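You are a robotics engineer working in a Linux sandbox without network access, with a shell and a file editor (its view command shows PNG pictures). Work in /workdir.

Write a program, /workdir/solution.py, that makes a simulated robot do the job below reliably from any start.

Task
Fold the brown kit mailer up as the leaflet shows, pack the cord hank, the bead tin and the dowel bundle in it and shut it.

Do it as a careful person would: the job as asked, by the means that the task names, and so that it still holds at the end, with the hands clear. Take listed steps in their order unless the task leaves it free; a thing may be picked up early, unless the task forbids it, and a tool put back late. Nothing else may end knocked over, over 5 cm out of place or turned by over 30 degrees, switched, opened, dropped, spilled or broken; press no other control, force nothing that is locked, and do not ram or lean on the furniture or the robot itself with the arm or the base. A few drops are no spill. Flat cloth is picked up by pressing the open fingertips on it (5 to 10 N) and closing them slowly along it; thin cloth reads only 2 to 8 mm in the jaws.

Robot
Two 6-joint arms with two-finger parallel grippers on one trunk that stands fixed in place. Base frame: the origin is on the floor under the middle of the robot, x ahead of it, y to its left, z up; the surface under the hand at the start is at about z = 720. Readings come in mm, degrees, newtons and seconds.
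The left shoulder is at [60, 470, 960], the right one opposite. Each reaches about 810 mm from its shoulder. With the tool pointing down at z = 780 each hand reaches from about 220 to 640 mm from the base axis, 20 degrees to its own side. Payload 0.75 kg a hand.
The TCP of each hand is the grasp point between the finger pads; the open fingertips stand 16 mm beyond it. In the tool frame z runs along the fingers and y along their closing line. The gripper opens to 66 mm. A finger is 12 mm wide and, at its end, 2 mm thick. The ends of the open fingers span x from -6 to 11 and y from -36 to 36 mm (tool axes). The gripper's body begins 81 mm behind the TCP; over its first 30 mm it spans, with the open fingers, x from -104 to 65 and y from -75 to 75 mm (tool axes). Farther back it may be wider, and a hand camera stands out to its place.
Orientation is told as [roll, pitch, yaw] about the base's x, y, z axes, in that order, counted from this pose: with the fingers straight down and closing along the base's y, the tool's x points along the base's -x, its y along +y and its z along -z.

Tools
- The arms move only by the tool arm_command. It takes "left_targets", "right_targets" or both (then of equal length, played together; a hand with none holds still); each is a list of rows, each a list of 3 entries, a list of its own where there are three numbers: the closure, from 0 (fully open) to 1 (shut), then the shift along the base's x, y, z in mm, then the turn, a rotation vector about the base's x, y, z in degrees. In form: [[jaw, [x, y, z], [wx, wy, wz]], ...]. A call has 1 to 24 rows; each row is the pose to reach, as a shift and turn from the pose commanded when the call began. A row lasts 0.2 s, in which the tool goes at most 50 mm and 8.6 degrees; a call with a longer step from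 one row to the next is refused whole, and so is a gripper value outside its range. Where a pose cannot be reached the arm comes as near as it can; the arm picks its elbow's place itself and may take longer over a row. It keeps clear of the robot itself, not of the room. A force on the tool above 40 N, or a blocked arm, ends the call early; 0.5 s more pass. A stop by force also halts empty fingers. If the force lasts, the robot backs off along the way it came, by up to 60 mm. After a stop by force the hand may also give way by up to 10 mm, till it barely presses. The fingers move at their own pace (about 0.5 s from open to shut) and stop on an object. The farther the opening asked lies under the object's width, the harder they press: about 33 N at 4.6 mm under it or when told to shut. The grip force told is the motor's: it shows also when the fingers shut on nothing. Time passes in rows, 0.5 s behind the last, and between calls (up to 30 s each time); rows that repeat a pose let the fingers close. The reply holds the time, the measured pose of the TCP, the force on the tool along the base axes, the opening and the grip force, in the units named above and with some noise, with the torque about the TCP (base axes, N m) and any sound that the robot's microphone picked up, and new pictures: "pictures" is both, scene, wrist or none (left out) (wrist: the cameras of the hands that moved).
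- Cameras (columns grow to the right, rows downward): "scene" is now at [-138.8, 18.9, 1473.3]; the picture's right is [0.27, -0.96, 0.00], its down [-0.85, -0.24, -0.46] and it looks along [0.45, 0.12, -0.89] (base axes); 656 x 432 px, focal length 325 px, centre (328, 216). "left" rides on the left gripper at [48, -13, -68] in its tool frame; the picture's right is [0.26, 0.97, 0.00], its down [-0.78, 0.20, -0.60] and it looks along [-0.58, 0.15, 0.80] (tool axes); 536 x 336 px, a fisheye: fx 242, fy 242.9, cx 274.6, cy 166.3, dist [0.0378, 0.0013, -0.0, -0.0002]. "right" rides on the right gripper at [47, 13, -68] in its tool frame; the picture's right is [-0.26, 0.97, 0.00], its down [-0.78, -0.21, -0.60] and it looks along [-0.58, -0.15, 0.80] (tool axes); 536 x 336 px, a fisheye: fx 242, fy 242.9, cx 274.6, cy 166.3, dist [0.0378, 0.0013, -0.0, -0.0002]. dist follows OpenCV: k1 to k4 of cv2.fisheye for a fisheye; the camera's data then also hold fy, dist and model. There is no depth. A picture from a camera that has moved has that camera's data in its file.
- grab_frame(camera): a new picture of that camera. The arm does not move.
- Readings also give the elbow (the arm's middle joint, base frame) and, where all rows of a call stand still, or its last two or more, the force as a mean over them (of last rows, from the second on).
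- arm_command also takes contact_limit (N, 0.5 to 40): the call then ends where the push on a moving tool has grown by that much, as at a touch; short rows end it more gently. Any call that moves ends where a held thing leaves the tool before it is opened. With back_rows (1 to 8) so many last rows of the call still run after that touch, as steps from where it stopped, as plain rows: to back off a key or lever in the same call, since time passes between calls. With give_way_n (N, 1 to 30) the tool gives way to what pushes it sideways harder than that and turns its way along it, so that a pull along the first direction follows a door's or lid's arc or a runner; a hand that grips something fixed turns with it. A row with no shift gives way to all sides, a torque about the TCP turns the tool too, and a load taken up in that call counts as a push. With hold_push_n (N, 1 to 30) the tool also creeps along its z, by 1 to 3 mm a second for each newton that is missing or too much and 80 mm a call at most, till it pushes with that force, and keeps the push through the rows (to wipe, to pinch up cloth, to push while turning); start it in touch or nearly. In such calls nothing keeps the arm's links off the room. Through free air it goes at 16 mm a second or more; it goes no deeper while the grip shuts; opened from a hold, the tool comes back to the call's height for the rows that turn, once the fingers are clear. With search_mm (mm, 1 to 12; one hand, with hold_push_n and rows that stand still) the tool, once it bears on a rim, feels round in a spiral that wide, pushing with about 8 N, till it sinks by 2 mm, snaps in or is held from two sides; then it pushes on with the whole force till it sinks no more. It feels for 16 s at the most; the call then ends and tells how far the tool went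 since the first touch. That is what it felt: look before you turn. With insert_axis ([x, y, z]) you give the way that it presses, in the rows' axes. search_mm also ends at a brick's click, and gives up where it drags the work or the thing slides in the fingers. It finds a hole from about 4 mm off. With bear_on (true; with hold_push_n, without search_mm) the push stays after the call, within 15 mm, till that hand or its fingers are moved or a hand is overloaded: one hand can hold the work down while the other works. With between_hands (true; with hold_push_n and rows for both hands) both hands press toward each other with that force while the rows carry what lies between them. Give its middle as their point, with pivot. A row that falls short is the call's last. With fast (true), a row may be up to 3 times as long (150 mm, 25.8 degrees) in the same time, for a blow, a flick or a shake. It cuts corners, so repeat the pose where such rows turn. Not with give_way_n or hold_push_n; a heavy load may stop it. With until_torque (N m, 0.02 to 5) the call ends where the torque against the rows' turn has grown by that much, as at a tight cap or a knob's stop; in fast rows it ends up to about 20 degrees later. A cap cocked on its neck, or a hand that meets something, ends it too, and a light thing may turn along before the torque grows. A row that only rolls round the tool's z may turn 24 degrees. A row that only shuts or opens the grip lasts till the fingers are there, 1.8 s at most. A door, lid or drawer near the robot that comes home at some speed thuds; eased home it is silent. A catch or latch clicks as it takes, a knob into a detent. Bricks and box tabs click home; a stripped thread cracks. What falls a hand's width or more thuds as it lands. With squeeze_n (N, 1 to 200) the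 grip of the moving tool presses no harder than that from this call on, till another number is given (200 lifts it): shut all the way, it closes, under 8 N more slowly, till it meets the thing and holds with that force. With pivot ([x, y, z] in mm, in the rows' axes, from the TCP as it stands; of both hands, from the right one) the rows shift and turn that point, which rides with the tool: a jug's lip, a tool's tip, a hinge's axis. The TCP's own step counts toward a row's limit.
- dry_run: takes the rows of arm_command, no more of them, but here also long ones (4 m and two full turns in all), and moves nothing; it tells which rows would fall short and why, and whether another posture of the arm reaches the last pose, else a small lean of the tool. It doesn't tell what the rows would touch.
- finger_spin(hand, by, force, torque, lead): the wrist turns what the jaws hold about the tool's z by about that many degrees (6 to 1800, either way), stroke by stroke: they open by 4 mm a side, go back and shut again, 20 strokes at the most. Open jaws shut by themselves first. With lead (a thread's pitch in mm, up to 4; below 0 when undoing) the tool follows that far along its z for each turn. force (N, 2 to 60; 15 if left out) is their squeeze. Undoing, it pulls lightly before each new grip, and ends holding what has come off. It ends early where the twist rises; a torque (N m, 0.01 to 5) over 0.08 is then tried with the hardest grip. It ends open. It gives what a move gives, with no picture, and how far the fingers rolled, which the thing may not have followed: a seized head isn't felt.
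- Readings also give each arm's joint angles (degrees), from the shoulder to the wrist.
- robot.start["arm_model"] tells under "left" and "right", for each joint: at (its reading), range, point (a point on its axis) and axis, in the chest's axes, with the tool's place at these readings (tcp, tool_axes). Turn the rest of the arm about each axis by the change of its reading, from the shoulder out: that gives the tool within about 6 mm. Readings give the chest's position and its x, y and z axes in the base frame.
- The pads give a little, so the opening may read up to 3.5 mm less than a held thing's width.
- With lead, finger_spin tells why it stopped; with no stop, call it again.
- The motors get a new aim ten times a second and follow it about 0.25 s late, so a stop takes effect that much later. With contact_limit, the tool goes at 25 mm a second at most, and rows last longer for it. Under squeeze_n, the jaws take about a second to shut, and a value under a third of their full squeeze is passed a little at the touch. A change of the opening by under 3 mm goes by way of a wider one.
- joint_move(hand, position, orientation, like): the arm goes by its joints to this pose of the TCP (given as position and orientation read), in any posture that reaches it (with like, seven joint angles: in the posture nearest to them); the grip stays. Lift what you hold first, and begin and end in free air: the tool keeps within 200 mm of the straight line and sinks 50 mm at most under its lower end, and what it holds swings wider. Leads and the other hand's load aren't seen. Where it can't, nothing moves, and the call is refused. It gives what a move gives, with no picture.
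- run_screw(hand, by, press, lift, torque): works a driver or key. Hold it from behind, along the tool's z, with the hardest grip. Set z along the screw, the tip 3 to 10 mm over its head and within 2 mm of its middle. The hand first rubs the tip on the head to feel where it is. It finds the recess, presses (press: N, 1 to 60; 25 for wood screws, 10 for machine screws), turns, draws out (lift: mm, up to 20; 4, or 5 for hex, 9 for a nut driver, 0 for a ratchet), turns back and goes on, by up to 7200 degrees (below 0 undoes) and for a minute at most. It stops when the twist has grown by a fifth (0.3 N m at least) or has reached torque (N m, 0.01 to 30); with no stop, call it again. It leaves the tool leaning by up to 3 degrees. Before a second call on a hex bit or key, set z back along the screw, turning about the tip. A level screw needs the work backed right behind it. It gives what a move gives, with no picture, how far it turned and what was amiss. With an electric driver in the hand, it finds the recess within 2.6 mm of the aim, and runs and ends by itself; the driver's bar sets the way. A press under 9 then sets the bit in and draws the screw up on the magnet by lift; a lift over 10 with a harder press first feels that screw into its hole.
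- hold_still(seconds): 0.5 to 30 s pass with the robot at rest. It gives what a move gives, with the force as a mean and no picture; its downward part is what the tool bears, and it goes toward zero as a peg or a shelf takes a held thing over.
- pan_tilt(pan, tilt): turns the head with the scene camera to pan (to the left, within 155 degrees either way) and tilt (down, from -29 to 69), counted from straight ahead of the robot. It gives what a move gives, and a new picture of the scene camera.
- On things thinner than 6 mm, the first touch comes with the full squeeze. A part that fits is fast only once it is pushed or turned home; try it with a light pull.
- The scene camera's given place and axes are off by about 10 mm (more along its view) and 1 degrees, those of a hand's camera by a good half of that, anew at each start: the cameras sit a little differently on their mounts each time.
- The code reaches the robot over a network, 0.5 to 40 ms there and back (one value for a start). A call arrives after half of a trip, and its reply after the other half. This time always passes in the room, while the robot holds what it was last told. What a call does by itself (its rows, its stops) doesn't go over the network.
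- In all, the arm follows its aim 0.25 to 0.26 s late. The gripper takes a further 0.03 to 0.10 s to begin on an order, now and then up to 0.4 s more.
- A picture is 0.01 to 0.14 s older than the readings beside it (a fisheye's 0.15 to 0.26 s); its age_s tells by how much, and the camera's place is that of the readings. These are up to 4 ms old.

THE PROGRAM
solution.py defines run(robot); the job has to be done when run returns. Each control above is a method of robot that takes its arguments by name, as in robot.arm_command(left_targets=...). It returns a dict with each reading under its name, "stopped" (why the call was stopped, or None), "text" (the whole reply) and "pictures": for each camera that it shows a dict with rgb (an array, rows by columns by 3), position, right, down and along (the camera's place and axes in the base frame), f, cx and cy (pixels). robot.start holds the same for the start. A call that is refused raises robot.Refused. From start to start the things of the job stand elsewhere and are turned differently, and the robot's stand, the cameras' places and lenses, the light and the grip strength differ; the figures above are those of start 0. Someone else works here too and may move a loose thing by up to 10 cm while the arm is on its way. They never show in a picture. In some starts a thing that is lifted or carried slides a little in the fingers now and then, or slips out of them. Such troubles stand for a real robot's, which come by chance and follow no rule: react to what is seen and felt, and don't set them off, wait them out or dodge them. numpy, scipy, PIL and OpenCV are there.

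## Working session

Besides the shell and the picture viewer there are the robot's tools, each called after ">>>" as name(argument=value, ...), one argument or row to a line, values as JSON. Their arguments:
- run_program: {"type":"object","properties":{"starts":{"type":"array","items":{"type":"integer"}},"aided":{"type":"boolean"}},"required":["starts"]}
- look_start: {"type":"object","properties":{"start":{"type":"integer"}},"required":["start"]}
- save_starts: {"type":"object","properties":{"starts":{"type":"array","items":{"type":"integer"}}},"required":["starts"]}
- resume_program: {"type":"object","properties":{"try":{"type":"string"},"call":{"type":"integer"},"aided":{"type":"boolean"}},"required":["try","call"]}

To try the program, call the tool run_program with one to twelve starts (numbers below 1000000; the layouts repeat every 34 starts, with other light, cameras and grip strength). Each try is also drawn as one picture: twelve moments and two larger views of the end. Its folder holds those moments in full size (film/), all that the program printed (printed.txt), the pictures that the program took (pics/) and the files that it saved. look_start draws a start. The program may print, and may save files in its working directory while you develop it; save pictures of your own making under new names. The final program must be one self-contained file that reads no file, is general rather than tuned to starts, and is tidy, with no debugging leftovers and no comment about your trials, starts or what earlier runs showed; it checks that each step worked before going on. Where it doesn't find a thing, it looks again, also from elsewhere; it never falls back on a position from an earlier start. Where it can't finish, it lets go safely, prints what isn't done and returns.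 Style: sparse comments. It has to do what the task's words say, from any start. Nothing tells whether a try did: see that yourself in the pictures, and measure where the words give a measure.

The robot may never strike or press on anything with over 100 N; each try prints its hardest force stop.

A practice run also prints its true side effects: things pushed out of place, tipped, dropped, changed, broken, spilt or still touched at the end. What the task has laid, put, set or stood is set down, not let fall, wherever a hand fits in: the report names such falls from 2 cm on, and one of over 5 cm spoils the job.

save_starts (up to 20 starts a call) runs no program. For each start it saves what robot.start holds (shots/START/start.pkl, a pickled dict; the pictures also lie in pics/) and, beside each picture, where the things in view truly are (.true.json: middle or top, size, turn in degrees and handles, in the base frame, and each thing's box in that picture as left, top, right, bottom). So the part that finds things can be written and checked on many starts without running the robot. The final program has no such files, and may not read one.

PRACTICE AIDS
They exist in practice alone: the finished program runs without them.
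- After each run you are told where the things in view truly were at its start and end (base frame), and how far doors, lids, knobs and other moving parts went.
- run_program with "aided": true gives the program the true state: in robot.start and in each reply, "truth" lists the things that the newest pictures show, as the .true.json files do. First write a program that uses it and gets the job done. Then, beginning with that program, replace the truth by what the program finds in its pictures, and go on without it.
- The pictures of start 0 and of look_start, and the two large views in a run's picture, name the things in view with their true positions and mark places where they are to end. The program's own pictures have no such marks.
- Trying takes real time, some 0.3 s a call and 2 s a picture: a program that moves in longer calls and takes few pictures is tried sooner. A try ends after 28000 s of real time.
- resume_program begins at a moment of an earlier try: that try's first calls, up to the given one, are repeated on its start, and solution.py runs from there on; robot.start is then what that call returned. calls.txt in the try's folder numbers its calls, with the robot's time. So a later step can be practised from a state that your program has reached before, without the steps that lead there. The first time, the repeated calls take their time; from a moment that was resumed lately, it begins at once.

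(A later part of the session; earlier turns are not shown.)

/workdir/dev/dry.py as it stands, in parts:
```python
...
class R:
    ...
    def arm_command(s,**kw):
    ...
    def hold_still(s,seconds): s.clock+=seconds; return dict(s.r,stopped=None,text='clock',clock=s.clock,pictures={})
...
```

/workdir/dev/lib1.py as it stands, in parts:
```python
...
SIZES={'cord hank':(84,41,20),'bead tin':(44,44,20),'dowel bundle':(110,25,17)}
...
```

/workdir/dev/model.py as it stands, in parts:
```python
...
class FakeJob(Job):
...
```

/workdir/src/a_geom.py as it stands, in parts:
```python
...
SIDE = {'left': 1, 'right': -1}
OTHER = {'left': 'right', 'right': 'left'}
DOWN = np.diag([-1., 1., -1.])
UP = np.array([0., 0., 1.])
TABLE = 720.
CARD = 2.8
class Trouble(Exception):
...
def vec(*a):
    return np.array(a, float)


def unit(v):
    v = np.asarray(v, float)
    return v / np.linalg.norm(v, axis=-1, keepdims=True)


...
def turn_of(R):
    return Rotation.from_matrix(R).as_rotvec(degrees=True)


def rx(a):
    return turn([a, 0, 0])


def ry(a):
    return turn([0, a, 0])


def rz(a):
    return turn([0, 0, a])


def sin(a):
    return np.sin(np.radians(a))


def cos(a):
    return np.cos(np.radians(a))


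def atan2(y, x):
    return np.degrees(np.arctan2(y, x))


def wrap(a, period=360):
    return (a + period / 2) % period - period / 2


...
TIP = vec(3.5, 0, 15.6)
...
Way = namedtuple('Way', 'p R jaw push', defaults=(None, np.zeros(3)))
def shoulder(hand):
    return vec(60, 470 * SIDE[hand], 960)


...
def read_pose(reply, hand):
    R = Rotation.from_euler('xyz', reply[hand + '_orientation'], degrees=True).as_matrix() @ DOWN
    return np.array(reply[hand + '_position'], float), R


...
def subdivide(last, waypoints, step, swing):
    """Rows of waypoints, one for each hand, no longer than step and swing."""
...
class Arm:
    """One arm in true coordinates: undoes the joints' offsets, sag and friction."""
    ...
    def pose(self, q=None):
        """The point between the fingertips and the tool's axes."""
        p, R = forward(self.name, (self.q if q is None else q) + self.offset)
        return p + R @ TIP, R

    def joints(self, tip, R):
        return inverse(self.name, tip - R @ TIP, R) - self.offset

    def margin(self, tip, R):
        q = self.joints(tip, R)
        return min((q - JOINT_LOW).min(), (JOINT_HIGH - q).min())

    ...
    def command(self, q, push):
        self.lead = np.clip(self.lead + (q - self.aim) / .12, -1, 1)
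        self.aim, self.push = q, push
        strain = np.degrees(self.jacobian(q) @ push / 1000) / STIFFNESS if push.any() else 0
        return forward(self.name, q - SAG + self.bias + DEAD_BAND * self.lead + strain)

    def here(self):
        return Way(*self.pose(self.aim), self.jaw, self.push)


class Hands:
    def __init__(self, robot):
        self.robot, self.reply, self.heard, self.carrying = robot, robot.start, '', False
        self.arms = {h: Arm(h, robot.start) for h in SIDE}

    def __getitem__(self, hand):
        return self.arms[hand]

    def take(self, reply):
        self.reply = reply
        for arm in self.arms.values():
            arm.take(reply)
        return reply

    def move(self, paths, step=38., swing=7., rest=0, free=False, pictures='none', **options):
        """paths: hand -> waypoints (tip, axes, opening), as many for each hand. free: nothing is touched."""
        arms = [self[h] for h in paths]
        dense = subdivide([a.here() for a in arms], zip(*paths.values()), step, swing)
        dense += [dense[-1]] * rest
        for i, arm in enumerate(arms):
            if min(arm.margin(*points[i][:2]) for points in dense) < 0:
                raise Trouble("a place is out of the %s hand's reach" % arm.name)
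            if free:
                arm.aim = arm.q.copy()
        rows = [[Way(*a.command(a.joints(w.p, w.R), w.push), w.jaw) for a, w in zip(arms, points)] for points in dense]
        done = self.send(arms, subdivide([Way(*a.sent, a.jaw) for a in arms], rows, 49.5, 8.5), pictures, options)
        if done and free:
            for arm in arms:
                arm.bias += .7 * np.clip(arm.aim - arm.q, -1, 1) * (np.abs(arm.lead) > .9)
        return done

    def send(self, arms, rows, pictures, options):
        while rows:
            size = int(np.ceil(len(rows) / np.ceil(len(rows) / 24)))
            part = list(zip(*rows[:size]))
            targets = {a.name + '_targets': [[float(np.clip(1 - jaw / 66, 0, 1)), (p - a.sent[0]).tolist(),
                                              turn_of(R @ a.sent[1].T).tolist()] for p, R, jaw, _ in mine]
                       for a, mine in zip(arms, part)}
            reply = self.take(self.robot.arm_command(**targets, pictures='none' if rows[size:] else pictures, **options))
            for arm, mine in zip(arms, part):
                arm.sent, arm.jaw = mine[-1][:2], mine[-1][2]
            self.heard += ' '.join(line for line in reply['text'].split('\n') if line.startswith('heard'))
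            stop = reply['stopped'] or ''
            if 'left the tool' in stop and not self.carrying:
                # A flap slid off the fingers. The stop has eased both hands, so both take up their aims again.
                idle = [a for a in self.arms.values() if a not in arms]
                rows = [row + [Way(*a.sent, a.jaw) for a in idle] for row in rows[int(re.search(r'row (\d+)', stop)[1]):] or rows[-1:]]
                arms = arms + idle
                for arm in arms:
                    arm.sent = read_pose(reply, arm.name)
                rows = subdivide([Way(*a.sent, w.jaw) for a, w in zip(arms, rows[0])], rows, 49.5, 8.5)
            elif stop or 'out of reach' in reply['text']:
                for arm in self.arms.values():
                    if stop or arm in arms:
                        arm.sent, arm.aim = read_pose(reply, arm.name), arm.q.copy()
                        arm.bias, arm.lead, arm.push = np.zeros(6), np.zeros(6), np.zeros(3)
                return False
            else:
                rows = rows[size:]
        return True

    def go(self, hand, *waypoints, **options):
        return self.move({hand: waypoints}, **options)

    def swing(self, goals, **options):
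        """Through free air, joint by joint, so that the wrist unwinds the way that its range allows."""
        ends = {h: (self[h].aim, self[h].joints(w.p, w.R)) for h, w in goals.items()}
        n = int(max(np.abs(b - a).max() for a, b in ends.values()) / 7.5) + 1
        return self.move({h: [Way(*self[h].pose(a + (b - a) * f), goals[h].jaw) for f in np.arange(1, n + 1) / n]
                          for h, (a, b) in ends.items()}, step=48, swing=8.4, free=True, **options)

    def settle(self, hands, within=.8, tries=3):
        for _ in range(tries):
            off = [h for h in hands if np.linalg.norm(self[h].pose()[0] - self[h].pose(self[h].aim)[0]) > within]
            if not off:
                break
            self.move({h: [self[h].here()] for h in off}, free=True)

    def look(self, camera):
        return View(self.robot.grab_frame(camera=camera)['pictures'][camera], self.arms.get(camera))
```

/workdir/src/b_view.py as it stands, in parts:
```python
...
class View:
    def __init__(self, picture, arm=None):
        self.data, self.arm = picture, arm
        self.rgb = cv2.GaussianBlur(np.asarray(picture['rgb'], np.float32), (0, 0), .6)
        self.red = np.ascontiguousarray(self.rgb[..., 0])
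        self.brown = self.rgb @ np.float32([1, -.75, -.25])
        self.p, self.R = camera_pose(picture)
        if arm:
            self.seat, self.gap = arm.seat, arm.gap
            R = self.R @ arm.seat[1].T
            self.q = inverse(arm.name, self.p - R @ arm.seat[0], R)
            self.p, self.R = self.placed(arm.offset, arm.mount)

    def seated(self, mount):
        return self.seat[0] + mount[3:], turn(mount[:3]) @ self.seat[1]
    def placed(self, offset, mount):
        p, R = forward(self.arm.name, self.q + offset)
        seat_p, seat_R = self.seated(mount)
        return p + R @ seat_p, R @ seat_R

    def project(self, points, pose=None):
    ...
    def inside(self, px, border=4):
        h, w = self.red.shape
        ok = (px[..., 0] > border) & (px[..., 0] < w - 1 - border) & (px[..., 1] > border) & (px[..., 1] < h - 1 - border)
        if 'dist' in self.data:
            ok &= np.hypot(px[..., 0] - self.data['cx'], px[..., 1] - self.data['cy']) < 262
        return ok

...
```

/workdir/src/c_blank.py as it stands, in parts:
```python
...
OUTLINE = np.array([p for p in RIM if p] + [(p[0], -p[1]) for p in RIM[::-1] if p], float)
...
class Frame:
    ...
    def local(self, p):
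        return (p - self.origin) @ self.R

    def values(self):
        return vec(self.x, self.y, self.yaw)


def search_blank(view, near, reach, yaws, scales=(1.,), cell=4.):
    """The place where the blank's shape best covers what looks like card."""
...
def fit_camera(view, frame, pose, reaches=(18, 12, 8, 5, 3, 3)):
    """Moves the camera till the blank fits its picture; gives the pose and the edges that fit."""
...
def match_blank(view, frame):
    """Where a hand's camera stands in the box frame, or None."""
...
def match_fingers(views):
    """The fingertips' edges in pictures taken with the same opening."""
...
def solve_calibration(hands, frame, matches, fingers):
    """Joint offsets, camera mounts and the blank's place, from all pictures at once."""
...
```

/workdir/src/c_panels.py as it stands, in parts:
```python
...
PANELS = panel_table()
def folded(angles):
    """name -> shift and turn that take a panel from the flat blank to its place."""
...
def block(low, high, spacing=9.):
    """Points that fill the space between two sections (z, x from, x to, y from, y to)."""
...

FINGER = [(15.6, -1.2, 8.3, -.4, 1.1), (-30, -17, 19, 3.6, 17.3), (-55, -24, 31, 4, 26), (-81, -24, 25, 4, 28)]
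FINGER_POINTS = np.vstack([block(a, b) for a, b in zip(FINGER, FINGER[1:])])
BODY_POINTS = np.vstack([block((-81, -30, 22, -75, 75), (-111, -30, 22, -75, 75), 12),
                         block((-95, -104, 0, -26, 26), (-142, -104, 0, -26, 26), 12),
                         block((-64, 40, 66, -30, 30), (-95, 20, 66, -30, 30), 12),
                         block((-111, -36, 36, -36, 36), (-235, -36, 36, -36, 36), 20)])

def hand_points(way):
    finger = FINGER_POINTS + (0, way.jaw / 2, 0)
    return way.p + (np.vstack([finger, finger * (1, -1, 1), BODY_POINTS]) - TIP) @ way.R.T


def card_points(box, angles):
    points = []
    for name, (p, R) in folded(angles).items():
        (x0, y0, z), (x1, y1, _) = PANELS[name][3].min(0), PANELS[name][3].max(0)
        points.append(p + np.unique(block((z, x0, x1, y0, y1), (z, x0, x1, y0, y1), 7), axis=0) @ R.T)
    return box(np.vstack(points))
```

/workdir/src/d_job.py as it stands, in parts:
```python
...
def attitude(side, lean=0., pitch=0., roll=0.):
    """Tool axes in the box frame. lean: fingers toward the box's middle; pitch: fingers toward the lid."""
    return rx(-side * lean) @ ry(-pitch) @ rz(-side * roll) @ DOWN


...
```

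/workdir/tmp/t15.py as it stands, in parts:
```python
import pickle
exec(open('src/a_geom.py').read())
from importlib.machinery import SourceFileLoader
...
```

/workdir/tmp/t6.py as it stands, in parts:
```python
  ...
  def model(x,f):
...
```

View /workdir/tmp/m.png

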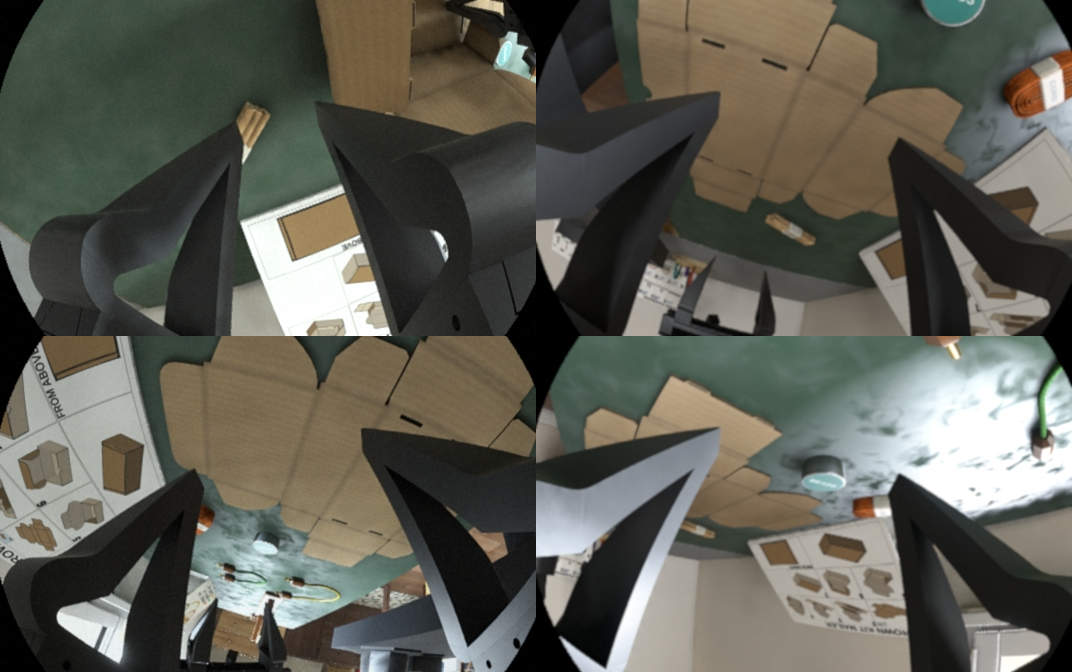

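```bash
cd /workdir; cat > tmp/st.py <<'E'
exec(open('/workdir/dev/model.py').read())
st=pickle.load(open('/workdir/shots/14/start.pkl','rb')); H={h:Arm(h,st) for h in SIDE}
h='left'; arm=H[h]; cam=dict(st['pictures'][h])
def fmask(view):
    m=np.zeros(view.red.shape,np.uint8)
    for s in (1,-1):
        for a,b in zip(FINGER,FINGER[1:]):
            P=(block(a,b,5)+(0,33,0))*(1,s,1); px=view.project(P,view.seat); ok=((P-view.seat[0])@view.seat[1])[:,2]>3
            cv2.fillConvexPoly(m,cv2.convexHull(np.int32(px[ok])),1)
    return m
v=View(cam,arm); M=fmask(v)
im=np.asarray(cam['rgb'])[:,:,::-1].copy(); cv2.drawContours(im,cv2.findContours(M,0,1)[0],-1,(0,0,255)); cv2.imwrite('/workdir/tmp/m.png',im)
OPEN={'front':85,'back':85,**{h+' '+n:90 for h in SIDE for n in ('front ear','back ear','outer','top','inner')}}
J=FakeJob(Frame(400,0,0))
A=np.vstack([card_points(J.box,a)[::7] for a in ({'back':85},OPEN,dict(OPEN,**{'tuck':72,'left wing':90,'right wing':90}))])
res=[]
for eye in ((-140,170,240),(-120,200,240),(-150,140,260),(-100,220,230)):
  for lean in range(0,75,5):
    for pitch in range(-10,60,5):
      for roll in range(-180,180,15):
        R=attitude(1,lean,pitch,roll); cp=J.box(vec(*eye)); tip=cp-R@(arm.seat[0]-TIP)
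        m=arm.margin(tip,R)
        if m<12: continue
        px=v.project(A,(cp,R@arm.seat[1])); ok=v.inside(px); q=np.int32(np.clip(px,0,(535,335))); ok&=M[q[:,1],q[:,0]]==0
        res.append((round(ok.mean(),2),round(m),eye,lean,pitch,roll,np.int32(J.box.local(tip)).tolist(),np.int32(arm.joints(tip,R)).tolist()))
for eye in ((-140,170,240),(-120,200,240),(-150,140,260),(-100,220,230)):
    for r in sorted([r for r in res if r[2]==eye],reverse=True)[:5]: print(r)
    print()
for n,a in dict(pry=((0,215,40),6,0,0),hold=((0,165,30),35,0,-180),hin=((0,36,90),15,10,180),ear=((60,170,40),50,15,-180),wing=((60,150,110),65,0,180),grab=((-57,0,100),28,4,-90),side=((0,200,20),45,0,0)).items():
    w=J.pose('left',*a); print(n,np.int32(arm.joints(w.p,w.R)))
E
python3 tmp/st.py
```

```text
(np.float64(0.98), 26, (-140, 170, 240), 30, 5, 30, [-88, 121, 176], [45, 5, 118, 30, 33, -5])
(np.float64(0.98), 18, (-140, 170, 240), 35, 10, 30, [-81, 118, 184], [45, 3, 122, 37, 26, -11])
(np.float64(0.97), 42, (-140, 170, 240), 20, 55, 165, [-93, 120, 173], [77, 13, 127, -85, 49, -9])
(np.float64(0.97), 31, (-140, 170, 240), 30, 0, 30, [-95, 119, 172], [44, 7, 116, 34, 38, -9])
(np.float64(0.97), 21, (-140, 170, 240), 30, 10, 30, [-81, 123, 180], [47, 4, 120, 25, 28, 0])

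(np.float64(0.99), 32, (-120, 200, 240), 35, 0, 30, [-75, 143, 177], [37, 6, 119, 44, 40, -24])
(np.float64(0.98), 38, (-120, 200, 240), 35, -5, 30, [-82, 141, 174], [36, 8, 117, 45, 45, -25])
(np.float64(0.98), 37, (-120, 200, 240), 35, 55, -180, [-76, 141, 178], [71, 8, 137, -107, 45, 3])
(np.float64(0.98), 32, (-120, 200, 240), 25, 50, 165, [-81, 142, 174], [71, 6, 133, -91, 39, -4])
(np.float64(0.98), 26, (-120, 200, 240), 40, 5, 30, [-68, 140, 185], [36, 4, 123, 54, 34, -32])

(np.float64(0.98), 28, (-150, 140, 260), 25, 10, 30, [-91, 98, 196], [52, 5, 112, 10, 36, 17])
(np.float64(0.96), 51, (-150, 140, 260), 5, 55, 150, [-99, 100, 189], [80, 16, 115, -69, 58, -22])
(np.float64(0.96), 33, (-150, 140, 260), 20, 10, 30, [-91, 104, 193], [53, 7, 109, 5, 41, 22])
(np.float64(0.96), 25, (-150, 140, 260), 25, 15, 30, [-85, 101, 201], [54, 4, 113, 2, 32, 25])
(np.float64(0.96), 24, (-150, 140, 260), 30, 10, 30, [-91, 93, 200], [51, 4, 114, 18, 31, 11])

(np.float64(0.99), 40, (-100, 220, 230), 40, -5, 30, [-62, 155, 170], [30, 10, 118, 53, 47, -37])
(np.float64(0.98), 45, (-100, 220, 230), 40, -10, 30, [-70, 153, 167], [30, 12, 115, 52, 52, -37])
(np.float64(0.98), 40, (-100, 220, 230), 30, -5, 45, [-67, 157, 165], [35, 10, 114, 38, 47, -35])
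(np.float64(0.98), 35, (-100, 220, 230), 45, 55, -165, [-57, 158, 170], [65, 10, 142, -128, 47, 13])
(np.float64(0.98), 35, (-100, 220, 230), 45, 0, 30, [-55, 153, 178], [29, 8, 122, 63, 43, -46])

pry [ 34  30 104   7  41  28]
hold [ 28  33 112  65  33 151]
hin [  51   36   84    1   41 -128]
ear [ 22  37 114 107  37 111]
wing [ 17  38 104  87  59 132]
grab [ 53  31  93  25  31 125]
side [ 18  37 116  80  42 -51]
```

View /workdir/tmp/m.png

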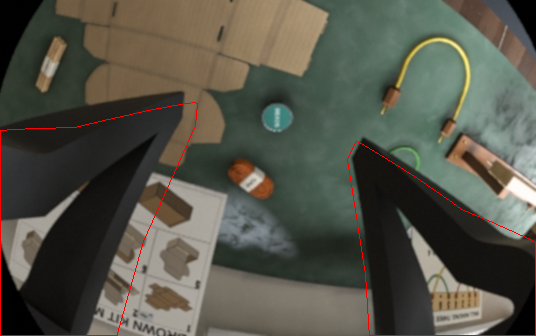

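```bash
cd /workdir; mkdir -p old; cp -r src old/src1; cp dev/harness.py dev/lib1.py old/; python3 - <<'E'
import re
s=open('src/a_geom.py').read()
old=s[s.index('class Hands:'):]
new='''class Hands:
    def __init__(self, robot):
        self.robot, self.reply, self.heard, self.carrying = robot, robot.start, '', None
        self.arms = {h: Arm(h, robot.start) for h in SIDE}

    def __getitem__(self, hand):
        return self.arms[hand]

    def take(self, reply):
        self.reply = reply
        self.heard += ' '.join(line for line in reply['text'].split('\\n') if line.startswith('heard'))
        for arm in self.arms.values():
            arm.take(reply)
        return reply

    def move(self, paths, step=38., swing=7., rest=0, free=False, pictures='none', **options):
        """paths: hand -> waypoints, as many for each hand. free: nothing is touched."""
        arms = [self[h] for h in paths]
        dense = subdivide([a.here() for a in arms], zip(*paths.values()), step, swing)
        dense += [dense[-1]] * rest
        for i, arm in enumerate(arms):
            if min(arm.margin(*points[i][:2]) for points in dense) < min(0, arm.margin(*arm.here()[:2]) - 1):
                raise Trouble("a place is out of the %s hand's reach" % arm.name)
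            if free:
                arm.aim = arm.q.copy()
        rows = [[Way(*a.command(a.joints(w.p, w.R), w.push), w.jaw) for a, w in zip(arms, points)] for points in dense]
        self.send(arms, subdivide([Way(*a.sent, a.jaw) for a in arms], rows, 49.5, 8.5), pictures, options)
        for arm in arms if free else ():
            arm.bias += .7 * np.clip(arm.aim - arm.q, -1, 1) * (np.abs(arm.lead) > .9)

    def send(self, arms, rows, pictures, options):
        while rows:
            size = int(np.ceil(len(rows) / np.ceil(len(rows) / 24)))
            part = list(zip(*rows[:size]))
            targets = {a.name + '_targets': [[float(np.clip(1 - jaw / 66, 0, 1)), (p - a.sent[0]).tolist(),
                                              turn_of(R @ a.sent[1].T).tolist()] for p, R, jaw, _ in mine]
                       for a, mine in zip(arms, part)}
            reply = self.take(self.robot.arm_command(**targets, pictures='none' if rows[size:] else pictures, **options))
            for arm, mine in zip(arms, part):
                arm.sent, arm.jaw = mine[-1][:2], mine[-1][2]
            stop = reply['stopped'] or ''
            if 'left the tool' in stop and not self.carrying:
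                # A flap slid off the fingers. The stop has eased both hands, so both take up their aims again.
                idle = [a for a in self.arms.values() if a not in arms]
                rows = rows[int(re.search(r'row (\\d+)', stop)[1]):] or rows[-1:]
                rows, arms = [row + [Way(*a.sent, a.jaw) for a in idle] for row in rows], arms + idle
                for arm in arms:
                    arm.sent = read_pose(reply, arm.name)
                rows = subdivide([Way(*a.sent, w.jaw) for a, w in zip(arms, rows[0])], rows, 49.5, 8.5)
            elif stop or 'out of reach' in reply['text']:
                for arm in self.arms.values() if stop else arms:
                    arm.sent, arm.aim = read_pose(reply, arm.name), arm.q.copy()
                    arm.bias, arm.lead, arm.push = np.zeros(6), np.zeros(6), np.zeros(3)
                raise Trouble(stop or 'an arm fell short')
            else:
                rows = rows[size:]

    def go(self, hand, *waypoints, **options):
        self.move({hand: waypoints}, **options)

    def reach(self, hand, *waypoints):
        """Through free air, and on till the hand has come to rest on its aim."""
        self.go(hand, *waypoints, free=True)
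        arm = self[hand]
        for _ in range(3):
            if np.linalg.norm(arm.pose()[0] - arm.pose(arm.aim)[0]) > .9:
                self.go(hand, arm.here(), free=True)

    def wait(self, seconds):
        self.take(self.robot.hold_still(seconds=seconds))

    def look(self, camera):
        return View(self.robot.grab_frame(camera=camera)['pictures'][camera], self.arms.get(camera))
'''
s=s.replace(old,new)
s=s.replace('''    def here(self):
        return Way(*self.pose(self.aim), self.jaw, self.push)
''','''    def here(self):
        return Way(*self.pose(self.aim), self.jaw, self.push)

    def sweep(self, ways):
        """Joint by joint from pose to pose, so that the wrist unwinds the way that its range allows."""
        stops, path = [self.aim] + [self.joints(w.p, w.R) for w in ways], []
        for a, b, way in zip(stops, stops[1:], ways):
            n = int((np.abs(b - a) / (5, 5, 5, 7.5, 7.5, 7.5)).max()) + 1
            path += [Way(*self.pose(a + (b - a) * f), way.jaw) for f in np.arange(1, n + 1) / n]
        return path
''')
open('src/a_geom.py','w').write(s)
E
cat > src/d_bench.py <<'E'


# ---------------------------------------------------------------- getting about

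OUT = vec(0, 1, 0)
DECK = 150., 895.  # the robot's own deck: front edge and top


def attitude(side, lean=0., pitch=0., roll=0.):
    """Tool axes in the box frame. lean: fingers toward the box's middle; pitch: fingers toward the lid."""
    return rx(-side * lean) @ ry(-pitch) @ rz(-side * roll) @ DOWN


def shifted(way, by, jaw=None):
    return Way(way.p + by, way.R, way.jaw if jaw is None else jaw)


class Bench:
    """The two hands, what is known of the mailer and the things, and ways to move among them."""

    def __init__(self, robot):
        self.robot, self.hands = robot, Hands(robot)
        self.box, self.angles, self.places = None, dict.fromkeys(PANELS, 0.), {}
        self.far, self.scene_pose = 600., None

    def pose(self, hand, at, lean=0., pitch=0., roll=0., jaw=0., push=(0, 0, 0), finger=None):
        """A waypoint from box coordinates whose y counts toward that hand's side.
        finger: a direction; the fingertip that lies that way goes to the place, not the point between them."""
        flip = vec(1, SIDE[hand], 1)
        at, R = flip * at, attitude(SIDE[hand], lean, pitch, roll)
        if finger is not None:
            at = at - R[:, 1] * np.sign(R[:, 1] @ (flip * finger)) * jaw / 2
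        return Way(self.box(at), self.box.R @ R, jaw, self.box.R @ (flip * push))

    def tip(self, hand, finger=None):
        """Where the hand is, in the terms of pose."""
        arm, flip = self.hands[hand], vec(1, SIDE[hand], 1)
        p, R = arm.pose()
        if finger is not None:
            p = p + R[:, 1] * np.sign(R[:, 1] @ self.box.R @ (flip * finger)) * arm.jaw / 2
        return self.box.local(p) * flip

    def station(self, hand):
        return self.pose(hand, (-75, 143, 177), 35, 0, 30, 66)

    def obstacles(self, hand, *others):
        ways = [self.hands[OTHER[hand]].here(), *others]
        return cKDTree(np.vstack([card_points(self.box, self.angles)] + [hand_points(w) for w in ways]))

    def room(self, ways, obstacles, floor=0., load=None):
        """How near the hand comes to the obstacles, the deck, the floor and what stands behind the work."""
        points = np.vstack([hand_points(w, load) for w in ways])
        x, z = points[:, 0], points[:, 2]
        deck = np.hypot(np.maximum(x - DECK[0], 0), np.maximum(z - DECK[1], 0)) - 12
        return min(obstacles.query(points, distance_upper_bound=30)[0].min(), deck.min(), 30,
                   z.min() - TABLE - floor, (self.far + 15 + .7 * (z - TABLE) - x).min())

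    def route(self, hand, goal, others):
        arm = self.hands[hand]
        if arm.margin(goal.p, goal.R) < 0:
            raise Trouble("a place is out of the %s hand's reach" % hand)
        here, obstacles = arm.here(), self.obstacles(hand, *others)
        load = SIZES.get(self.hands.carrying) if arm.jaw < 1 else None

        def room(ways):
            return self.room(ways, obstacles, 15, load)

        def raised(way, by):
            return shifted(way, by * unit(UP - way.R[:, 2]), way.jaw)

        aside = Way(*self.pose(hand, (-30, 250, 170), 15)[:2], goal.jaw)
        wanted, best = min(16, room([here]) - 1, room([goal]) - 1), (-np.inf, None)
        for vias in ([], [raised(here, 50)], [raised(goal, 50)], [raised(here, 70), raised(goal, 70)],
                     [raised(here, 50), aside._replace(R=here.R), aside._replace(R=goal.R), raised(goal, 50)],
                     [raised(here, 70), aside, raised(goal, 70)]):
            if all(arm.margin(w.p, w.R) > 1 for w in vias):
                path = arm.sweep(vias + [goal])
                best = max(best, (room(path), path), key=lambda option: option[0])
                if best[0] >= wanted:
                    break
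        return best[1]

    def travel(self, goals, **options):
        paths = {h: self.route(h, w, [v for k, v in goals.items() if k != h]) for h, w in goals.items()}
        n = max(map(len, paths.values()))
        self.hands.move({h: p + p[-1:] * (n - len(p)) for h, p in paths.items()}, step=48, swing=8.4, free=True, **options)

    def hold(self, hand, at, lean, pitch=0., roll=0., force=15., high=32., also=None):
        """Pins the card to the table with the shut fingertips. also: where the other hand goes meanwhile."""
        def over(z, push=0.):
            return self.pose(hand, (*at, z), lean, pitch, roll, push=(0, 0, -push))
        self.travel({hand: over(high), **({OTHER[hand]: also} if also else {})})
        self.hands.go(hand, over(10), free=True)
        self.hands.go(hand, over(3), over(3, force), step=4)

    def lift(self, hand, by, jaw=None):
        way = shifted(self.hands[hand].here(), 0)
        self.hands.go(hand, way, shifted(way, self.box.R @ (vec(1, SIDE[hand], 1) * by), jaw), step=20)

    def withdraw(self):
        """Lets go of everything and draws the hands back along their fingers."""
        self.hands.carrying = None
        for hand, arm in self.hands.arms.items():
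            way = Way(*arm.pose(), min(66, arm.gap + 14) if arm.gap > 1.5 else 0)
            for back in (70 * unit(.4 * UP - way.R[:, 2]), 50 * UP, 20 * UP):
                try:
                    self.hands.go(hand, way, way, shifted(way, back), step=20, squeeze_n=33)
                    break
                except Trouble:
                    way = Way(*arm.pose(), way.jaw)

    # ------------------------------------------------------------ looking

    def look_down(self):
        view = self.hands.look('scene')
        view.p, view.R = self.scene_pose
        return view

    def views(self, goals):
        self.travel(goals, rest=1, pictures='wrist')
        return [View(self.hands.reply['pictures'][h], self.hands[h]) for h in goals]

    def observe(self, *changed, hands=SIDE):
        """Finds the mailer anew, and the angles of the panels that may have changed."""
        views = self.views({h: self.station(h) for h in hands}) + [self.look_down()]
        self.box, self.angles = self.fit(views, changed)

    def find_blank(self):
        self.hands.move({h: [Way(vec(330, 330 * SIDE[h], 950), DOWN, 66)] for h in SIDE}, free=True)
        for pan, tilt in ((0, 58), (15, 64), (-15, 52), (0, 68)):
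            view = View(self.hands.take(self.robot.pan_tilt(pan=pan, tilt=tilt))['pictures']['scene'])
            score, self.box, _ = search_blank(view, (330, 0), 280, np.arange(-60, 61, 3))
            if score > .4:
                return view
        raise Trouble('the flat mailer is not to be seen')

    def calibrate(self):
        """The blank serves as the pattern for setting both arms and all cameras in one frame."""
        scene, views, matches = self.find_blank(), {h: [] for h in SIDE}, []
        for at, *angles in (((0, 130, 150), 30, -10, 0), ((-10, 125, 90), 50, 0, 0), ((40, 130, 120), 15, 0, 90),
                            ((100, 120, 130), 20, 10, 120), ((10, 170, 70), 25, 20, 70), ((-20, 110, 110), 10, -15, 30),
                            ((-30, 143, 177), 35, 0, 30)):
            goals = {}
            for h in SIDE:
                for out in range(0, 200, 15):
                    tip, R = self.pose(h, at, *angles)[:2]
                    tip = tip + out * unit(vec(-.3, SIDE[h], 0))
                    tip[0] += max(0, 215 - (tip - 150 * R[:, 2])[0])
                    if self.hands[h].margin(tip, R) > 6:
                        goals[h] = Way(tip, R, 66)
                        break
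            for view in self.views(goals) if goals else ():
                views[view.arm.name].append(view)
                matches.append((view, match_blank(view, self.box)))
        matches = [m for m in matches if m[1]]
        if min(sum(view.arm.name == h for view, _ in matches) for h in SIDE) < 3:
            raise Trouble("the hands' cameras do not make out the blank")
        seen = self.box
        self.box, misses = solve_calibration(self.hands, seen, matches, [match_fingers(views[h]) for h in SIDE])
        if np.sort(misses)[-2] > 4:
            raise Trouble('the pictures of the blank do not agree')
        back = self.box.R @ seen.R.T
        self.scene_pose = fit_camera(scene, self.box, (self.box.origin + back @ (scene.p - seen.origin), back @ scene.R), (5, 3, 3))[0]
        self.far = max(580, self.box(np.c_[OUTLINE, OUTLINE[:, 0] * 0])[:, 0].max())
        return [view.replaced() for h in SIDE for view in views[h]]
E
cat > src/e_fold.py <<'E'


# ---------------------------------------------------------------- folding
# A crease keeps a little over half of the angle that it was bent to, so flaps are bent well past square.

class Folder(Bench):
    def drag(self, goal):
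        """Slides the mailer over the table with both hands pressed on it."""
        hands, start, spots = self.hands, self.box, {}
        choices = [(0, 150), (35, 125), (40, 75)] + ([(85, 112), (170, 100), (170, 55)] if self.angles['back'] < 10 else [])
        for h in SIDE:
            def ease(spot):
                ways = [Way(box(spot[0], spot[1] * SIDE[h], 3), box.R @ attitude(SIDE[h], 25), 0) for box in (start, goal)]
                return min(min(hands[h].margin(w.p, w.R), (w.p[0] - 245) / 2, 8) for w in ways) + spot[1] / 100
            spots[h] = max(choices, key=ease)

        def press(z, force=0., at=spots):
            return {h: [self.pose(h, (*at[h], z), 25, push=(0, 0, -force))] for h in SIDE}

        self.travel({h: ways[0] for h, ways in press(45).items()})
        hands.move(press(10), free=True)
        hands.move({h: press(3)[h] + press(3, 9)[h] for h in SIDE}, step=4)
        at, aim = {h: self.tip(h)[:2] for h in SIDE}, goal.values()
        marks = np.array([start.local(hands[h].pose()[0]) for h in SIDE])
        for _ in range(4):
            self.box = Frame(*aim)
            try:
                hands.move(press(3, 9, at), step=8, swing=3)
            finally:
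                now = np.array([hands[h].pose()[0] for h in SIDE])
                yaw = atan2(*(now[0] - now[1])[1::-1]) - atan2(*(marks[0] - marks[1])[1::-1])
                self.box = Frame(*(now.mean(0) - rz(yaw) @ marks.mean(0))[:2], yaw)
            miss = goal.values() - self.box.values()
            if np.abs(miss * (1, 1, 2)).max() < 3:
                break
            aim = aim + .8 * miss
        ends = {h: Way(*hands[h].pose(), 0) for h in SIDE}
        hands.move({h: [w._replace(push=-9 * UP), w, shifted(w, 30 * UP)] for h, w in ends.items()}, step=12)

    def pry_start(self, hand, x, rim):
        return self.pose(hand, (x, rim + 13, 42), 6, jaw=56, finger=OUT)

    def pry(self, hand, x, crease, length, top, force):
        """Catches the rim of a flap that lies flat and lifts it, pressing toward its crease."""
        def finger(r, z, push=(0, 0, 0)):
            return self.pose(hand, (x, crease + r, z), 6, jaw=56, push=push, finger=OUT)

        def where():
            return self.tip(hand, OUT)[1:] - (crease, 0)

        self.hands.reach(hand, self.pry_start(hand, x, crease + length), finger(length + 12, 7))
        ground = where()[1]
        for z in range(4, -15, -3):
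            self.hands.go(hand, finger(length + 12, z))
            was, ground = ground, where()[1]
            if was - ground < 1.2 and ground < 3:
                break
        self.hands.go(hand, finger(length, z + 1.5), finger(length - 10, z + 1.5), step=5)
        self.hands.go(hand, finger(where()[0], ground, -4 * UP - force * OUT))
        radius, ground = where()
        if abs(radius - length) > 7:
            raise Trouble("the %s hand missed a flap's rim" % hand)

        def arc(a, lift):
            out, up = OUT * cos(a) + UP * sin(a), UP * cos(a) - OUT * sin(a)
            return finger(radius * cos(a), ground + radius * sin(a), lift * up - force * out)

        angle, lift, first = 0., 2.5, [arc(0, 0)]
        for _ in range(12):
            by = min(18, top + 3 - angle)
            self.hands.go(hand, *first, *[arc(angle + by * f / 3, lift) for f in (1, 2, 3)], step=30)
            r, z = where() - (0, ground)
            if np.hypot(r, z) < radius - 5 - angle / 4:
                raise Trouble('a flap slid off the %s fingertip' % hand)
            angle, lift, first = atan2(z, r), np.clip(lift + .08 * (angle + by - atan2(z, r)) - .4, 0, 5), []
            if angle > top - 4:
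                break
        self.lift(hand, (0, 14, 8))

    def pinch(self, hand, panel, at, angles, toward, jaw=0., push=(0, 0, 0), back=0., way_up=-1):
        """The fingertips on either face of a panel, at a point of the flat blank, pointing nearest to toward."""
        flip = vec(1, SIDE[hand], 1)
        p, R = folded(angles)[panel]
        y, z = R[:, 2] * SIDE[hand] * way_up, flip * toward
        z = unit(z - (z @ y) * y)
        return Way(self.box(p + R @ (flip * (*at, CARD / 2)) - back * z), self.box.R @ np.c_[np.cross(y, z), y, z],
                   jaw, self.box.R @ (flip * push))

    def raise_back(self):
        hand, other, go = 'right', 'left', self.hands.go
        start = self.angles['back']

        def behind(b, y=None, gap=0.):
            normal = vec(sin(b), 0, -cos(b))
            at = vec(54 + 122 * cos(b), np.interp(b, (2, 20), (114, 88)) if y is None else y, 122 * sin(b))
            return self.pose(hand, at + (np.interp(b, (0, 30), (0, 3)) + gap) * normal, 45, 0,
                             atan2(sin(b), cos(b) * sin(45)) - 180, 60, finger=normal + 1e-3 * OUT)

        def beside(y, z):
            return self.pose(hand, (176, y, z), 45, 0, -180, 60, finger=OUT)

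        if start < 20:
            if self.angles['right wing'] < 10:
                self.hold(other, (165, 40), 35, force=13, also=self.pry_start(hand, 176, 132))
                self.pry(hand, 176, 82, 50, 42, 8)
                self.angles['right wing'] = 20
                self.lift(other, (0, 10, 30))
            self.hold(other, (-10, 50), 40, 10, -180, 17, also=beside(150, 45))
            self.hands.reach(hand, beside(145, 12), beside(142, 5))
            go(hand, beside(125, 4), beside(114, 4), step=5)
            go(hand, *map(behind, (6, 12, 20, 30, 45, 60, 75, 90)), step=15)
            self.hands.wait(2)
            go(hand, behind(70), behind(50), step=20)
            self.angles['back'] = start = 48
            self.lift(other, (0, 15, 28))
            self.hold(other, (-5, 155), 35, 0, -180, 20)
        else:
            self.hold(other, (-5, 155), 35, 0, -180, 20, also=behind(start, 190, 14))
            go(hand, behind(start, 88, 14), free=True)
        go(hand, *map(behind, (*np.arange(start + 15, 150, 15), 156)), step=15)
        self.hands.wait(8)
        go(hand, *map(behind, (140, 125, 110, 95, 82)), behind(82, gap=6), step=25)
        self.angles['back'] = 85
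        go(hand, behind(82, 170, 6))
        self.lift(other, (0, 20, 30))

    def raise_front(self):
        hand, other, go = 'right', 'left', self.hands.go
        ear, start = hand + ' front ear', self.angles['front']

        def pinched(b, jaw=0., back=0., force=0., bend=None):
            angles = {'front': b, ear: np.interp(b, (10, 80), (42, 25)) if bend is None else bend}
            return self.pinch(hand, ear, (-88, 112), angles, (0, -.65, -.75), jaw, force * vec(sin(b), 0, cos(b)), back)

        def beside(y, z):
            return self.pose(hand, (-88, y, z), 48, 0, 0, 30, finger=OUT)

        def pushed(b, force=4., gap=3.):
            at = vec(-54 - 46 * cos(b) - gap * sin(b), -40, CARD / 2 + 46 * sin(b) - gap * cos(b))
            return self.pose(hand, at, 22, np.interp(b, (70, 130), (4, 14)), -90, push=force * vec(sin(b), 0, cos(b)))

        if start < 25:
            flat = self.angles[ear] < 10
            self.hold(other, (-22, 20), 40, 5, -180, also=self.pry_start(hand, -77, 139) if flat else beside(160, 45))
            if flat:
                self.pry(hand, -77, 90, 49, 45, 6)
            self.hands.reach(hand, beside(155, 35), beside(152, 10), beside(146, 4))
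            go(hand, beside(118, 4), pinched(0, 30), pinched(0), step=8, rest=3, squeeze_n=15)
            if self.hands[hand].gap < 1:
                raise Trouble('the fingers missed the front ear')
            go(hand, *[pinched(b, force=4 * min(1, b / 15)) for b in (8, 15, 22, 35, 50, 65, 80)], step=10)
            self.hands.wait(3)
            go(hand, pinched(60), pinched(45, bend=20), pinched(45, 30, bend=20), pinched(45, 30, 45, bend=20), step=20)
            self.angles.update({'front': 38, ear: 20})
            start = 38
            self.lift(other, (0, 15, 28))
        entry = pushed(start, 0, 16 + 6 * cos(start))
        entry = shifted(entry, max(0, TABLE + 10 - entry.p[2]) * UP - 8 * self.box.R[:, 0])
        self.hold(other, (12, 120), 40, 5, -180, 18, also=shifted(entry, 50 * UP))
        self.hands.reach(hand, entry)
        go(hand, *map(pushed, (*np.arange(start + 12, 150, 15), 158)), step=12)
        self.hands.wait(8)
        go(hand, *[pushed(b, 0) for b in (135, 120, 105, 90, 75)], step=25)
        self.angles['front'] = 87
        self.lift(hand, (-5, 0, 45))
        self.lift(other, (0, 20, 30))

    def turn_ears(self, hand, walls):
        other = OTHER[hand]
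        for wall in walls:
            s, pitch = (1, 15) if wall == 'back' else (-1, 0)

            def pushed(e, force=1.5):
                at = s * (54 - 35 * sin(e) + 3 * cos(e)), 90 + 35 * cos(e) + 3 * sin(e), 25
                return self.pose(hand, at, 50, pitch, -180, push=force * vec(-s * cos(e), -sin(e), 0))

            def beside(x, y, z):
                return self.pose(hand, (s * x, y, z), 50, pitch, -180)

            if wall == walls[0]:
                self.hold(other, (0, 165), 35, 0, -180, 17, also=beside(80, 175, 45))
            self.hands.reach(hand, beside(80, 175, 45), beside(80, 125, 27))
            self.hands.go(hand, *map(pushed, (0, 18, 36, 54, 72, 90, 110, 128, 143)), step=15)
            self.hands.wait(3)
            self.hands.go(hand, *[pushed(e, 0) for e in (120, 95, 70)], beside(15, 170, 45), step=25)
            self.angles['%s %s ear' % (hand, wall)] = 84
        self.lift(other, (0, 20, 30))

    def roll_side(self, hand):
        """Bends the two creases at the wall's top, rolls the inner wall over the ears and draws its tabs home."""
        other, go = OTHER[hand], self.hands.go
        names = [hand + ' ' + part for part in ('outer', 'top', 'inner')]
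        outer, top, inner = (self.angles[name] for name in names)

        def under(b):
            return self.pose(hand, (0, 93.2 + 75 * cos(b), CARD / 2 + 75 * sin(b)), np.interp(b, (10, 25, 85), (43, 49, 62)),
                             push=2 * vec(0, -sin(b), cos(b)))

        def ridge(y, z, inward=0., down=0.):
            return self.pose(hand, (0, y, z), 62, push=(0, -inward, -down))

        def astride(y, z, jaw, lean, pitch, inward=0., down=0.):
            return self.pose(hand, (-4, y, z), lean, pitch, 0, jaw, (0, -inward, -down), OUT)

        def upright(b):
            return astride(93.2 + 46 * cos(b) + 1.4 * sin(b), 1.4 + 46 * sin(b), 60, 45, 0, 2.5 * sin(b), -2.5 * cos(b))

        def gripped(z, jaw=0., down=0.):
            return self.pose(hand, (-4, 90.3, z), 2, 22, 0, jaw, (0, 0, -down))

        flat, creased = outer < 15 and top + inner < 15, outer > 30 and top > 33
        self.hold(other, (0, 36), 15, 10, 180, 17, 90,
                  astride(175, 55, 60, 45, 0) if creased else self.pry_start(hand, 0, 213) if flat else
                  self.pose(hand, (0, 235, 50), 30))
        if flat:
            self.pry(hand, 0, 155, 58, 66, 8)
        if not creased:
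            self.hands.reach(hand, self.pose(hand, (0, 235, 50), 30), self.pose(hand, (0, 215, 9), 36))
            go(hand, self.pose(hand, (0, 172, 6), 39), *map(under, (10, 25, 40, 55, 70, 85, 97)), step=12)
            for force in (3, 4, 5):
                if self.tip(hand)[1] > 85:
                    go(hand, ridge(83, 75, force), step=3)
            for way in ((82, 68, 3, 3), (81, 63, 3, 10), (80, 59, 3, 18), (80, 58, 3, 21)):
                go(hand, ridge(*way), step=3)
            self.hands.wait(2)
            go(hand, ridge(82, 60, 1, 2), ridge(84, 68), ridge(110, 78), ridge(150, 85), step=20)
            self.angles.update(zip(names, (47, 48, 34)))
        go(hand, astride(165, 50, 60, 45, 0), astride(142, 34, 60, 45, 0), free=True)
        go(hand, *map(upright, (50, 65, 80, 89)), step=10)
        go(hand, astride(96, 47, 46, 22, 0, 2), astride(96, 40, 40, 15, 14, 2), astride(96, 32, 36, 13, 22, 2, 1),
           astride(96, 34, 22, 7, 22, 1.5), astride(95, 42, 12, 3, 22, 1), step=8, swing=5, squeeze_n=35)
        go(hand, gripped(45, 10), gripped(45), rest=3)
        if not 5 < self.hands[hand].gap < 13:
            raise Trouble('the %s inner wall did not roll over' % hand)
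        self.hands.heard = ''
        go(hand, gripped(43, 0, 8), gripped(38, 0, 14), gripped(30, 0, 18), step=3)
        for z in (22, 15):
            if 'click' not in self.hands.heard:
                go(hand, gripped(z, 0, 18), step=3)
        self.angles.update(zip(names, (90, 85, 95)))
        way = Way(*self.hands[hand].pose(), 0)
        go(hand, way, way._replace(jaw=26), rest=1)
        go(hand, gripped(85, 26))
        self.seat_side(hand)
        self.lift(other, (0, 10, 85))

    def seat_side(self, hand):
        def above(z, down=0.):
            return self.pose(hand, (0, 87, z), 8, 22, push=(0, 0, -down))
        self.hands.reach(hand, above(85), above(70))
        self.hands.go(hand, above(63, 8), above(63, 15), above(63, 20), step=3, rest=4)
        self.hands.go(hand, above(62), above(90))

    def grip_front(self, hand):
        """Steadies the box by its front wall, and looks where that has put it."""
        def astride(y, z, jaw, down=0.):
            return self.pose(hand, (-54 - z * cos(self.angles['front']), y, z), 28, 4, -90, jaw, (0, 0, -down))
        self.travel({hand: astride(10, 100, 30)})
        self.hands.reach(hand, astride(-10, 72, 30))
        self.hands.reach(hand, astride(-25, 39, 30))
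        self.hands.go(hand, astride(-25, 39, 0), rest=3, squeeze_n=33)
        if not 1 < self.hands[hand].gap < 7:
            raise Trouble('the fingers missed the front wall')
        self.hands.go(hand, astride(-25, 39, 0, 15))
        self.observe(hands=[OTHER[hand]])

    def leave_front(self, hand):
        way = shifted(self.hands[hand].here(), 0)
        self.hands.go(hand, way, way._replace(jaw=26), rest=2)
        self.hands.go(hand, shifted(way, -65 * way.R[:, 2], 26))

    def fold_tuck(self, hand):
        def pinched(t, jaw=0., back=0.):
            angles = dict(self.angles, tuck=t)
            toward = -cos(21) * OUT - sin(21) * folded(angles)['tuck'][1][:, 0]
            return self.pinch(hand, 'tuck', (247, 62), angles, toward, jaw, back=back, way_up=1)

        start = self.angles['tuck']
        self.travel({hand: pinched(start, 44, 90)})
        self.hands.reach(hand, pinched(start, 44, 30))
        self.hands.reach(hand, pinched(start, 44))
        self.hands.go(hand, pinched(start), rest=3, squeeze_n=33)
        if not 1 < self.hands[hand].gap < 7:
            raise Trouble('the fingers missed the tuck flap')
        self.hands.go(hand, *map(pinched, (*np.arange(start + 15, 130, 15), 138)))
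        self.hands.wait(2)
        self.hands.go(hand, *map(pinched, (120, 105, 90, 78)), pinched(78, 30), rest=2)
        self.hands.go(hand, pinched(78, 30, 70))
        self.angles['tuck'] = 74

    def fold_wing(self, hand, top):
        name, flip = hand + ' wing', vec(1, SIDE[hand], 1)

        def pushed(e, force=2., reach=39., gap=2.):
            p, R = folded(dict(self.angles, **{name: e}))[name]
            at = flip * (p + R @ (flip * (164, 82 + reach, -gap)))
            at[0] -= force * cos(e) * (11 if e < 90 else 3)
            return self.pose(hand, at, 65, 0, 180, push=force * R[:, 2] * flip)

        start = self.angles[name] * (self.angles[name] > 45)
        self.travel({hand: pushed(0, 0, 120, 25) if not start else pushed(start, 0, 39, 70)})
        self.hands.reach(hand, pushed(start, 0, 39, 22))
        self.hands.go(hand, *[pushed(e) for e in (0, 20, 45, 65, 90, 110, 125, 138, top) if e >= start], step=15)
        self.hands.wait(3)
        self.hands.go(hand, *[pushed(e, 0) for e in (125, 100, 75)], pushed(75, 0, 38, 60), step=25)
        self.angles[name] = 93

    def shut(self, hand):
        """Takes lid and tuck flap between the fingers like a roof, steers the flap behind the front wall, presses."""
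        flip, go = vec(1, SIDE[hand], 1), self.hands.go

        def roof(slope, tuck, back=90., wider=0.):
            half = (180 - tuck) / 2
            ridge = vec(54 + 58 * cos(back) - 104.7 * cos(slope), 55, CARD / 2 + 58 * sin(back) + 104.7 * sin(slope))
            middle = vec(cos(slope + half), 0, -sin(slope + half))
            y, z = -SIDE[hand] * vec(sin(slope + half), 0, cos(slope + half)), flip * (cos(60) * middle - sin(60) * OUT)
            return Way(self.box(flip * (ridge + 30 * cos(half) * middle)), self.box.R @ np.c_[np.cross(y, z), y, z],
                       60 * sin(half) + 3.5 + wider)

        def pressed(slope, roll, jaw, force=0.):
            R = roof(55 - roll, 110).R
            p = self.box(flip * (54 - 74 * cos(slope) + 1.4 * sin(slope), 55, 60 + 74 * sin(slope) + 1.4 * cos(slope)))
            return Way(p - R[:, 1] * np.sign(R[:, 1] @ self.box.R[:, 0]) * jaw / 2, R, jaw, -force * UP)

        slope = 180 - self.angles['back'] - self.angles['lid']
        way = roof(slope, min(75, self.angles['tuck']), self.angles['back'], 14)
        self.travel({hand: shifted(way, -90 * way.R[:, 2])})
        self.hands.reach(hand, shifted(way, -35 * way.R[:, 2]))
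        go(hand, way)
        for to, tuck in ((slope - 7, 105), (70, 108), (55, 108), (42, 110), (32, 110), (20, 110)):
            if to < slope:
                go(hand, roof(to, tuck), step=10)
        go(hand, pressed(19, 25, 50, 1), pressed(16, 10, 64, 2), step=8)
        go(hand, pressed(8, 0, 64, 3), pressed(0, 0, 64, 5), step=8)
        go(hand, pressed(0, 0, 64, 12), rest=8)
        self.angles.update(lid=90, tuck=89, back=90)
        go(hand, pressed(0, 0, 64), pressed(25, 0, 64), step=10)
E
cat > src/f_pack.py <<'E'


# ---------------------------------------------------------------- packing

GRIP_HEIGHT = 11.
# Where a thing goes in the box, its turn there, and how the hand tilts to get by the lid and the walls.
SLOTS_IN_BOX = {'bead tin': ((23, -45), (0, 180), rx(-12)), 'cord hank': ((25, 23), (90, -90), ry(-28)),
                'dowel bundle': ((-17, 0), (90, -90), ry(-4))}


def footprint(name, place, rim=0.):
    half = np.array(SIZES[name][:2]) / 2 + rim
    points = np.unique(block((0, -half[0], half[0], -half[1], half[1]), (0, -half[0], half[0], -half[1], half[1]), 8), axis=0)
    return place(points[np.hypot(*points[:, :2].T) < half[0] + 1] if name == 'bead tin' else points)


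def grip_on(centre, R, jaw=0., back=0.):
    return Way(centre + (6 - back) * R[:, 2], R, jaw)


class Packer(Folder):
    def grips(self, hand, name, tilts):
        """Ways to take a thing, the best first: (worth, tilt along it, its turn, tool axes)."""
        arm, place, found = self.hands[hand], self.places[name], []
        centre, jaw, obstacles = place(0, 0, GRIP_HEIGHT), min(66, SIZES[name][1] + 24), self.obstacles(hand)
        near = [footprint(n, p) + 14 * UP for n, p in self.places.items() if n != name]
        near = cKDTree(np.vstack(near + [np.zeros((1, 3))]))
        for yaw in range(0, 360, 20) if name == 'bead tin' else (place.yaw, place.yaw + 180):
            for along in tilts:
                for across in (0, 8, -8, 16, -16):
                    R = rz(yaw) @ rx(across) @ ry(along) @ DOWN
                    ways = [grip_on(centre + abs(sin(across)) * jaw / 3 * UP, R, jaw, back) for back in (0, 45, 100)]
                    margin = min(arm.margin(w.p, w.R) for w in ways)
                    if margin > 2:
                        room = min(self.room(ways, obstacles, -20), 3 * near.query(hand_points(ways[0]))[0].min() - 9)
                        found.append((min(margin, 9) + min(room, 14) - .7 * abs(across), along, yaw, ways[0]))
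                        break
        return sorted(found, key=lambda g: -g[0])

    def take(self, hand, name, plan):
        """plan gives the grip and what goes with it. It is made anew where the thing is not as last seen."""
        for _ in range(4):
            was, (way, rest) = self.places[name], plan()
            hover = shifted(way, -100 * way.R[:, 2], 66)
            self.locate(name, self.views({hand: hover}))
            now = self.places[name]
            twist = 0 if name == 'bead tin' else wrap(now.yaw - was.yaw, 180)
            if np.linalg.norm(now.origin - was.origin) < 14 and abs(twist) < 12:
                break
        else:
            raise Trouble('the %s does not stay in its place' % name)
        way = Way(now.origin + rz(twist) @ (way.p - was.origin), rz(twist) @ way.R, way.jaw)
        self.hands.reach(hand, shifted(way, -32 * way.R[:, 2]))
        self.hands.go(hand, way, step=14, free=True)
        self.hands.go(hand, way._replace(jaw=0), rest=4, squeeze_n=20)
        self.check_grip(hand, name)
        self.hands.carrying = name
        self.hands.go(hand, shifted(way, 42 * UP, 0), step=20)
        return rest

    def check_grip(self, hand, name):
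        if not -9 < self.hands[hand].gap - SIZES[name][1] < 6:
            raise Trouble('the %s is not in the fingers' % name)

    def put(self, hand, name, way, above):
        self.travel({hand: shifted(way, above)})
        self.hands.reach(hand, shifted(way, above * .8))
        self.check_grip(hand, name)
        self.hands.go(hand, way, step=16, free=True)
        self.check_grip(hand, name)
        self.hands.carrying = None
        jaw = self.hands[hand].gap + 8
        self.hands.go(hand, way._replace(jaw=jaw), rest=2)
        self.hands.go(hand, shifted(way, above, jaw), step=25)

    def hand_for(self, name):
        return 'left' if self.places[name].y > 0 else 'right'

    def pack(self, name):
        hand = self.hand_for(name)
        arm, obstacles, (at, yaws, tilt) = self.hands[hand], self.obstacles(hand), SLOTS_IN_BOX[name]
        width, height = SIZES[name][1:]
        centre = self.box(*at, CARD + GRIP_HEIGHT + 1 + np.hypot(*tilt[:2, 2]) * (width - height / 2) / 2)
        ends = []
        for along in range(-32, 33, 4):
            for yaw in yaws:
                R = tilt @ rz(yaw) @ ry(along) @ DOWN
                way = grip_on(centre, self.box.R @ R, width + 7)
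                above = self.box.R @ vec(80 * R[0, 2] / R[2, 2] - 6, 0, 80)
                ways = [shifted(way, above * f) for f in (0, .3, .6, 1)]
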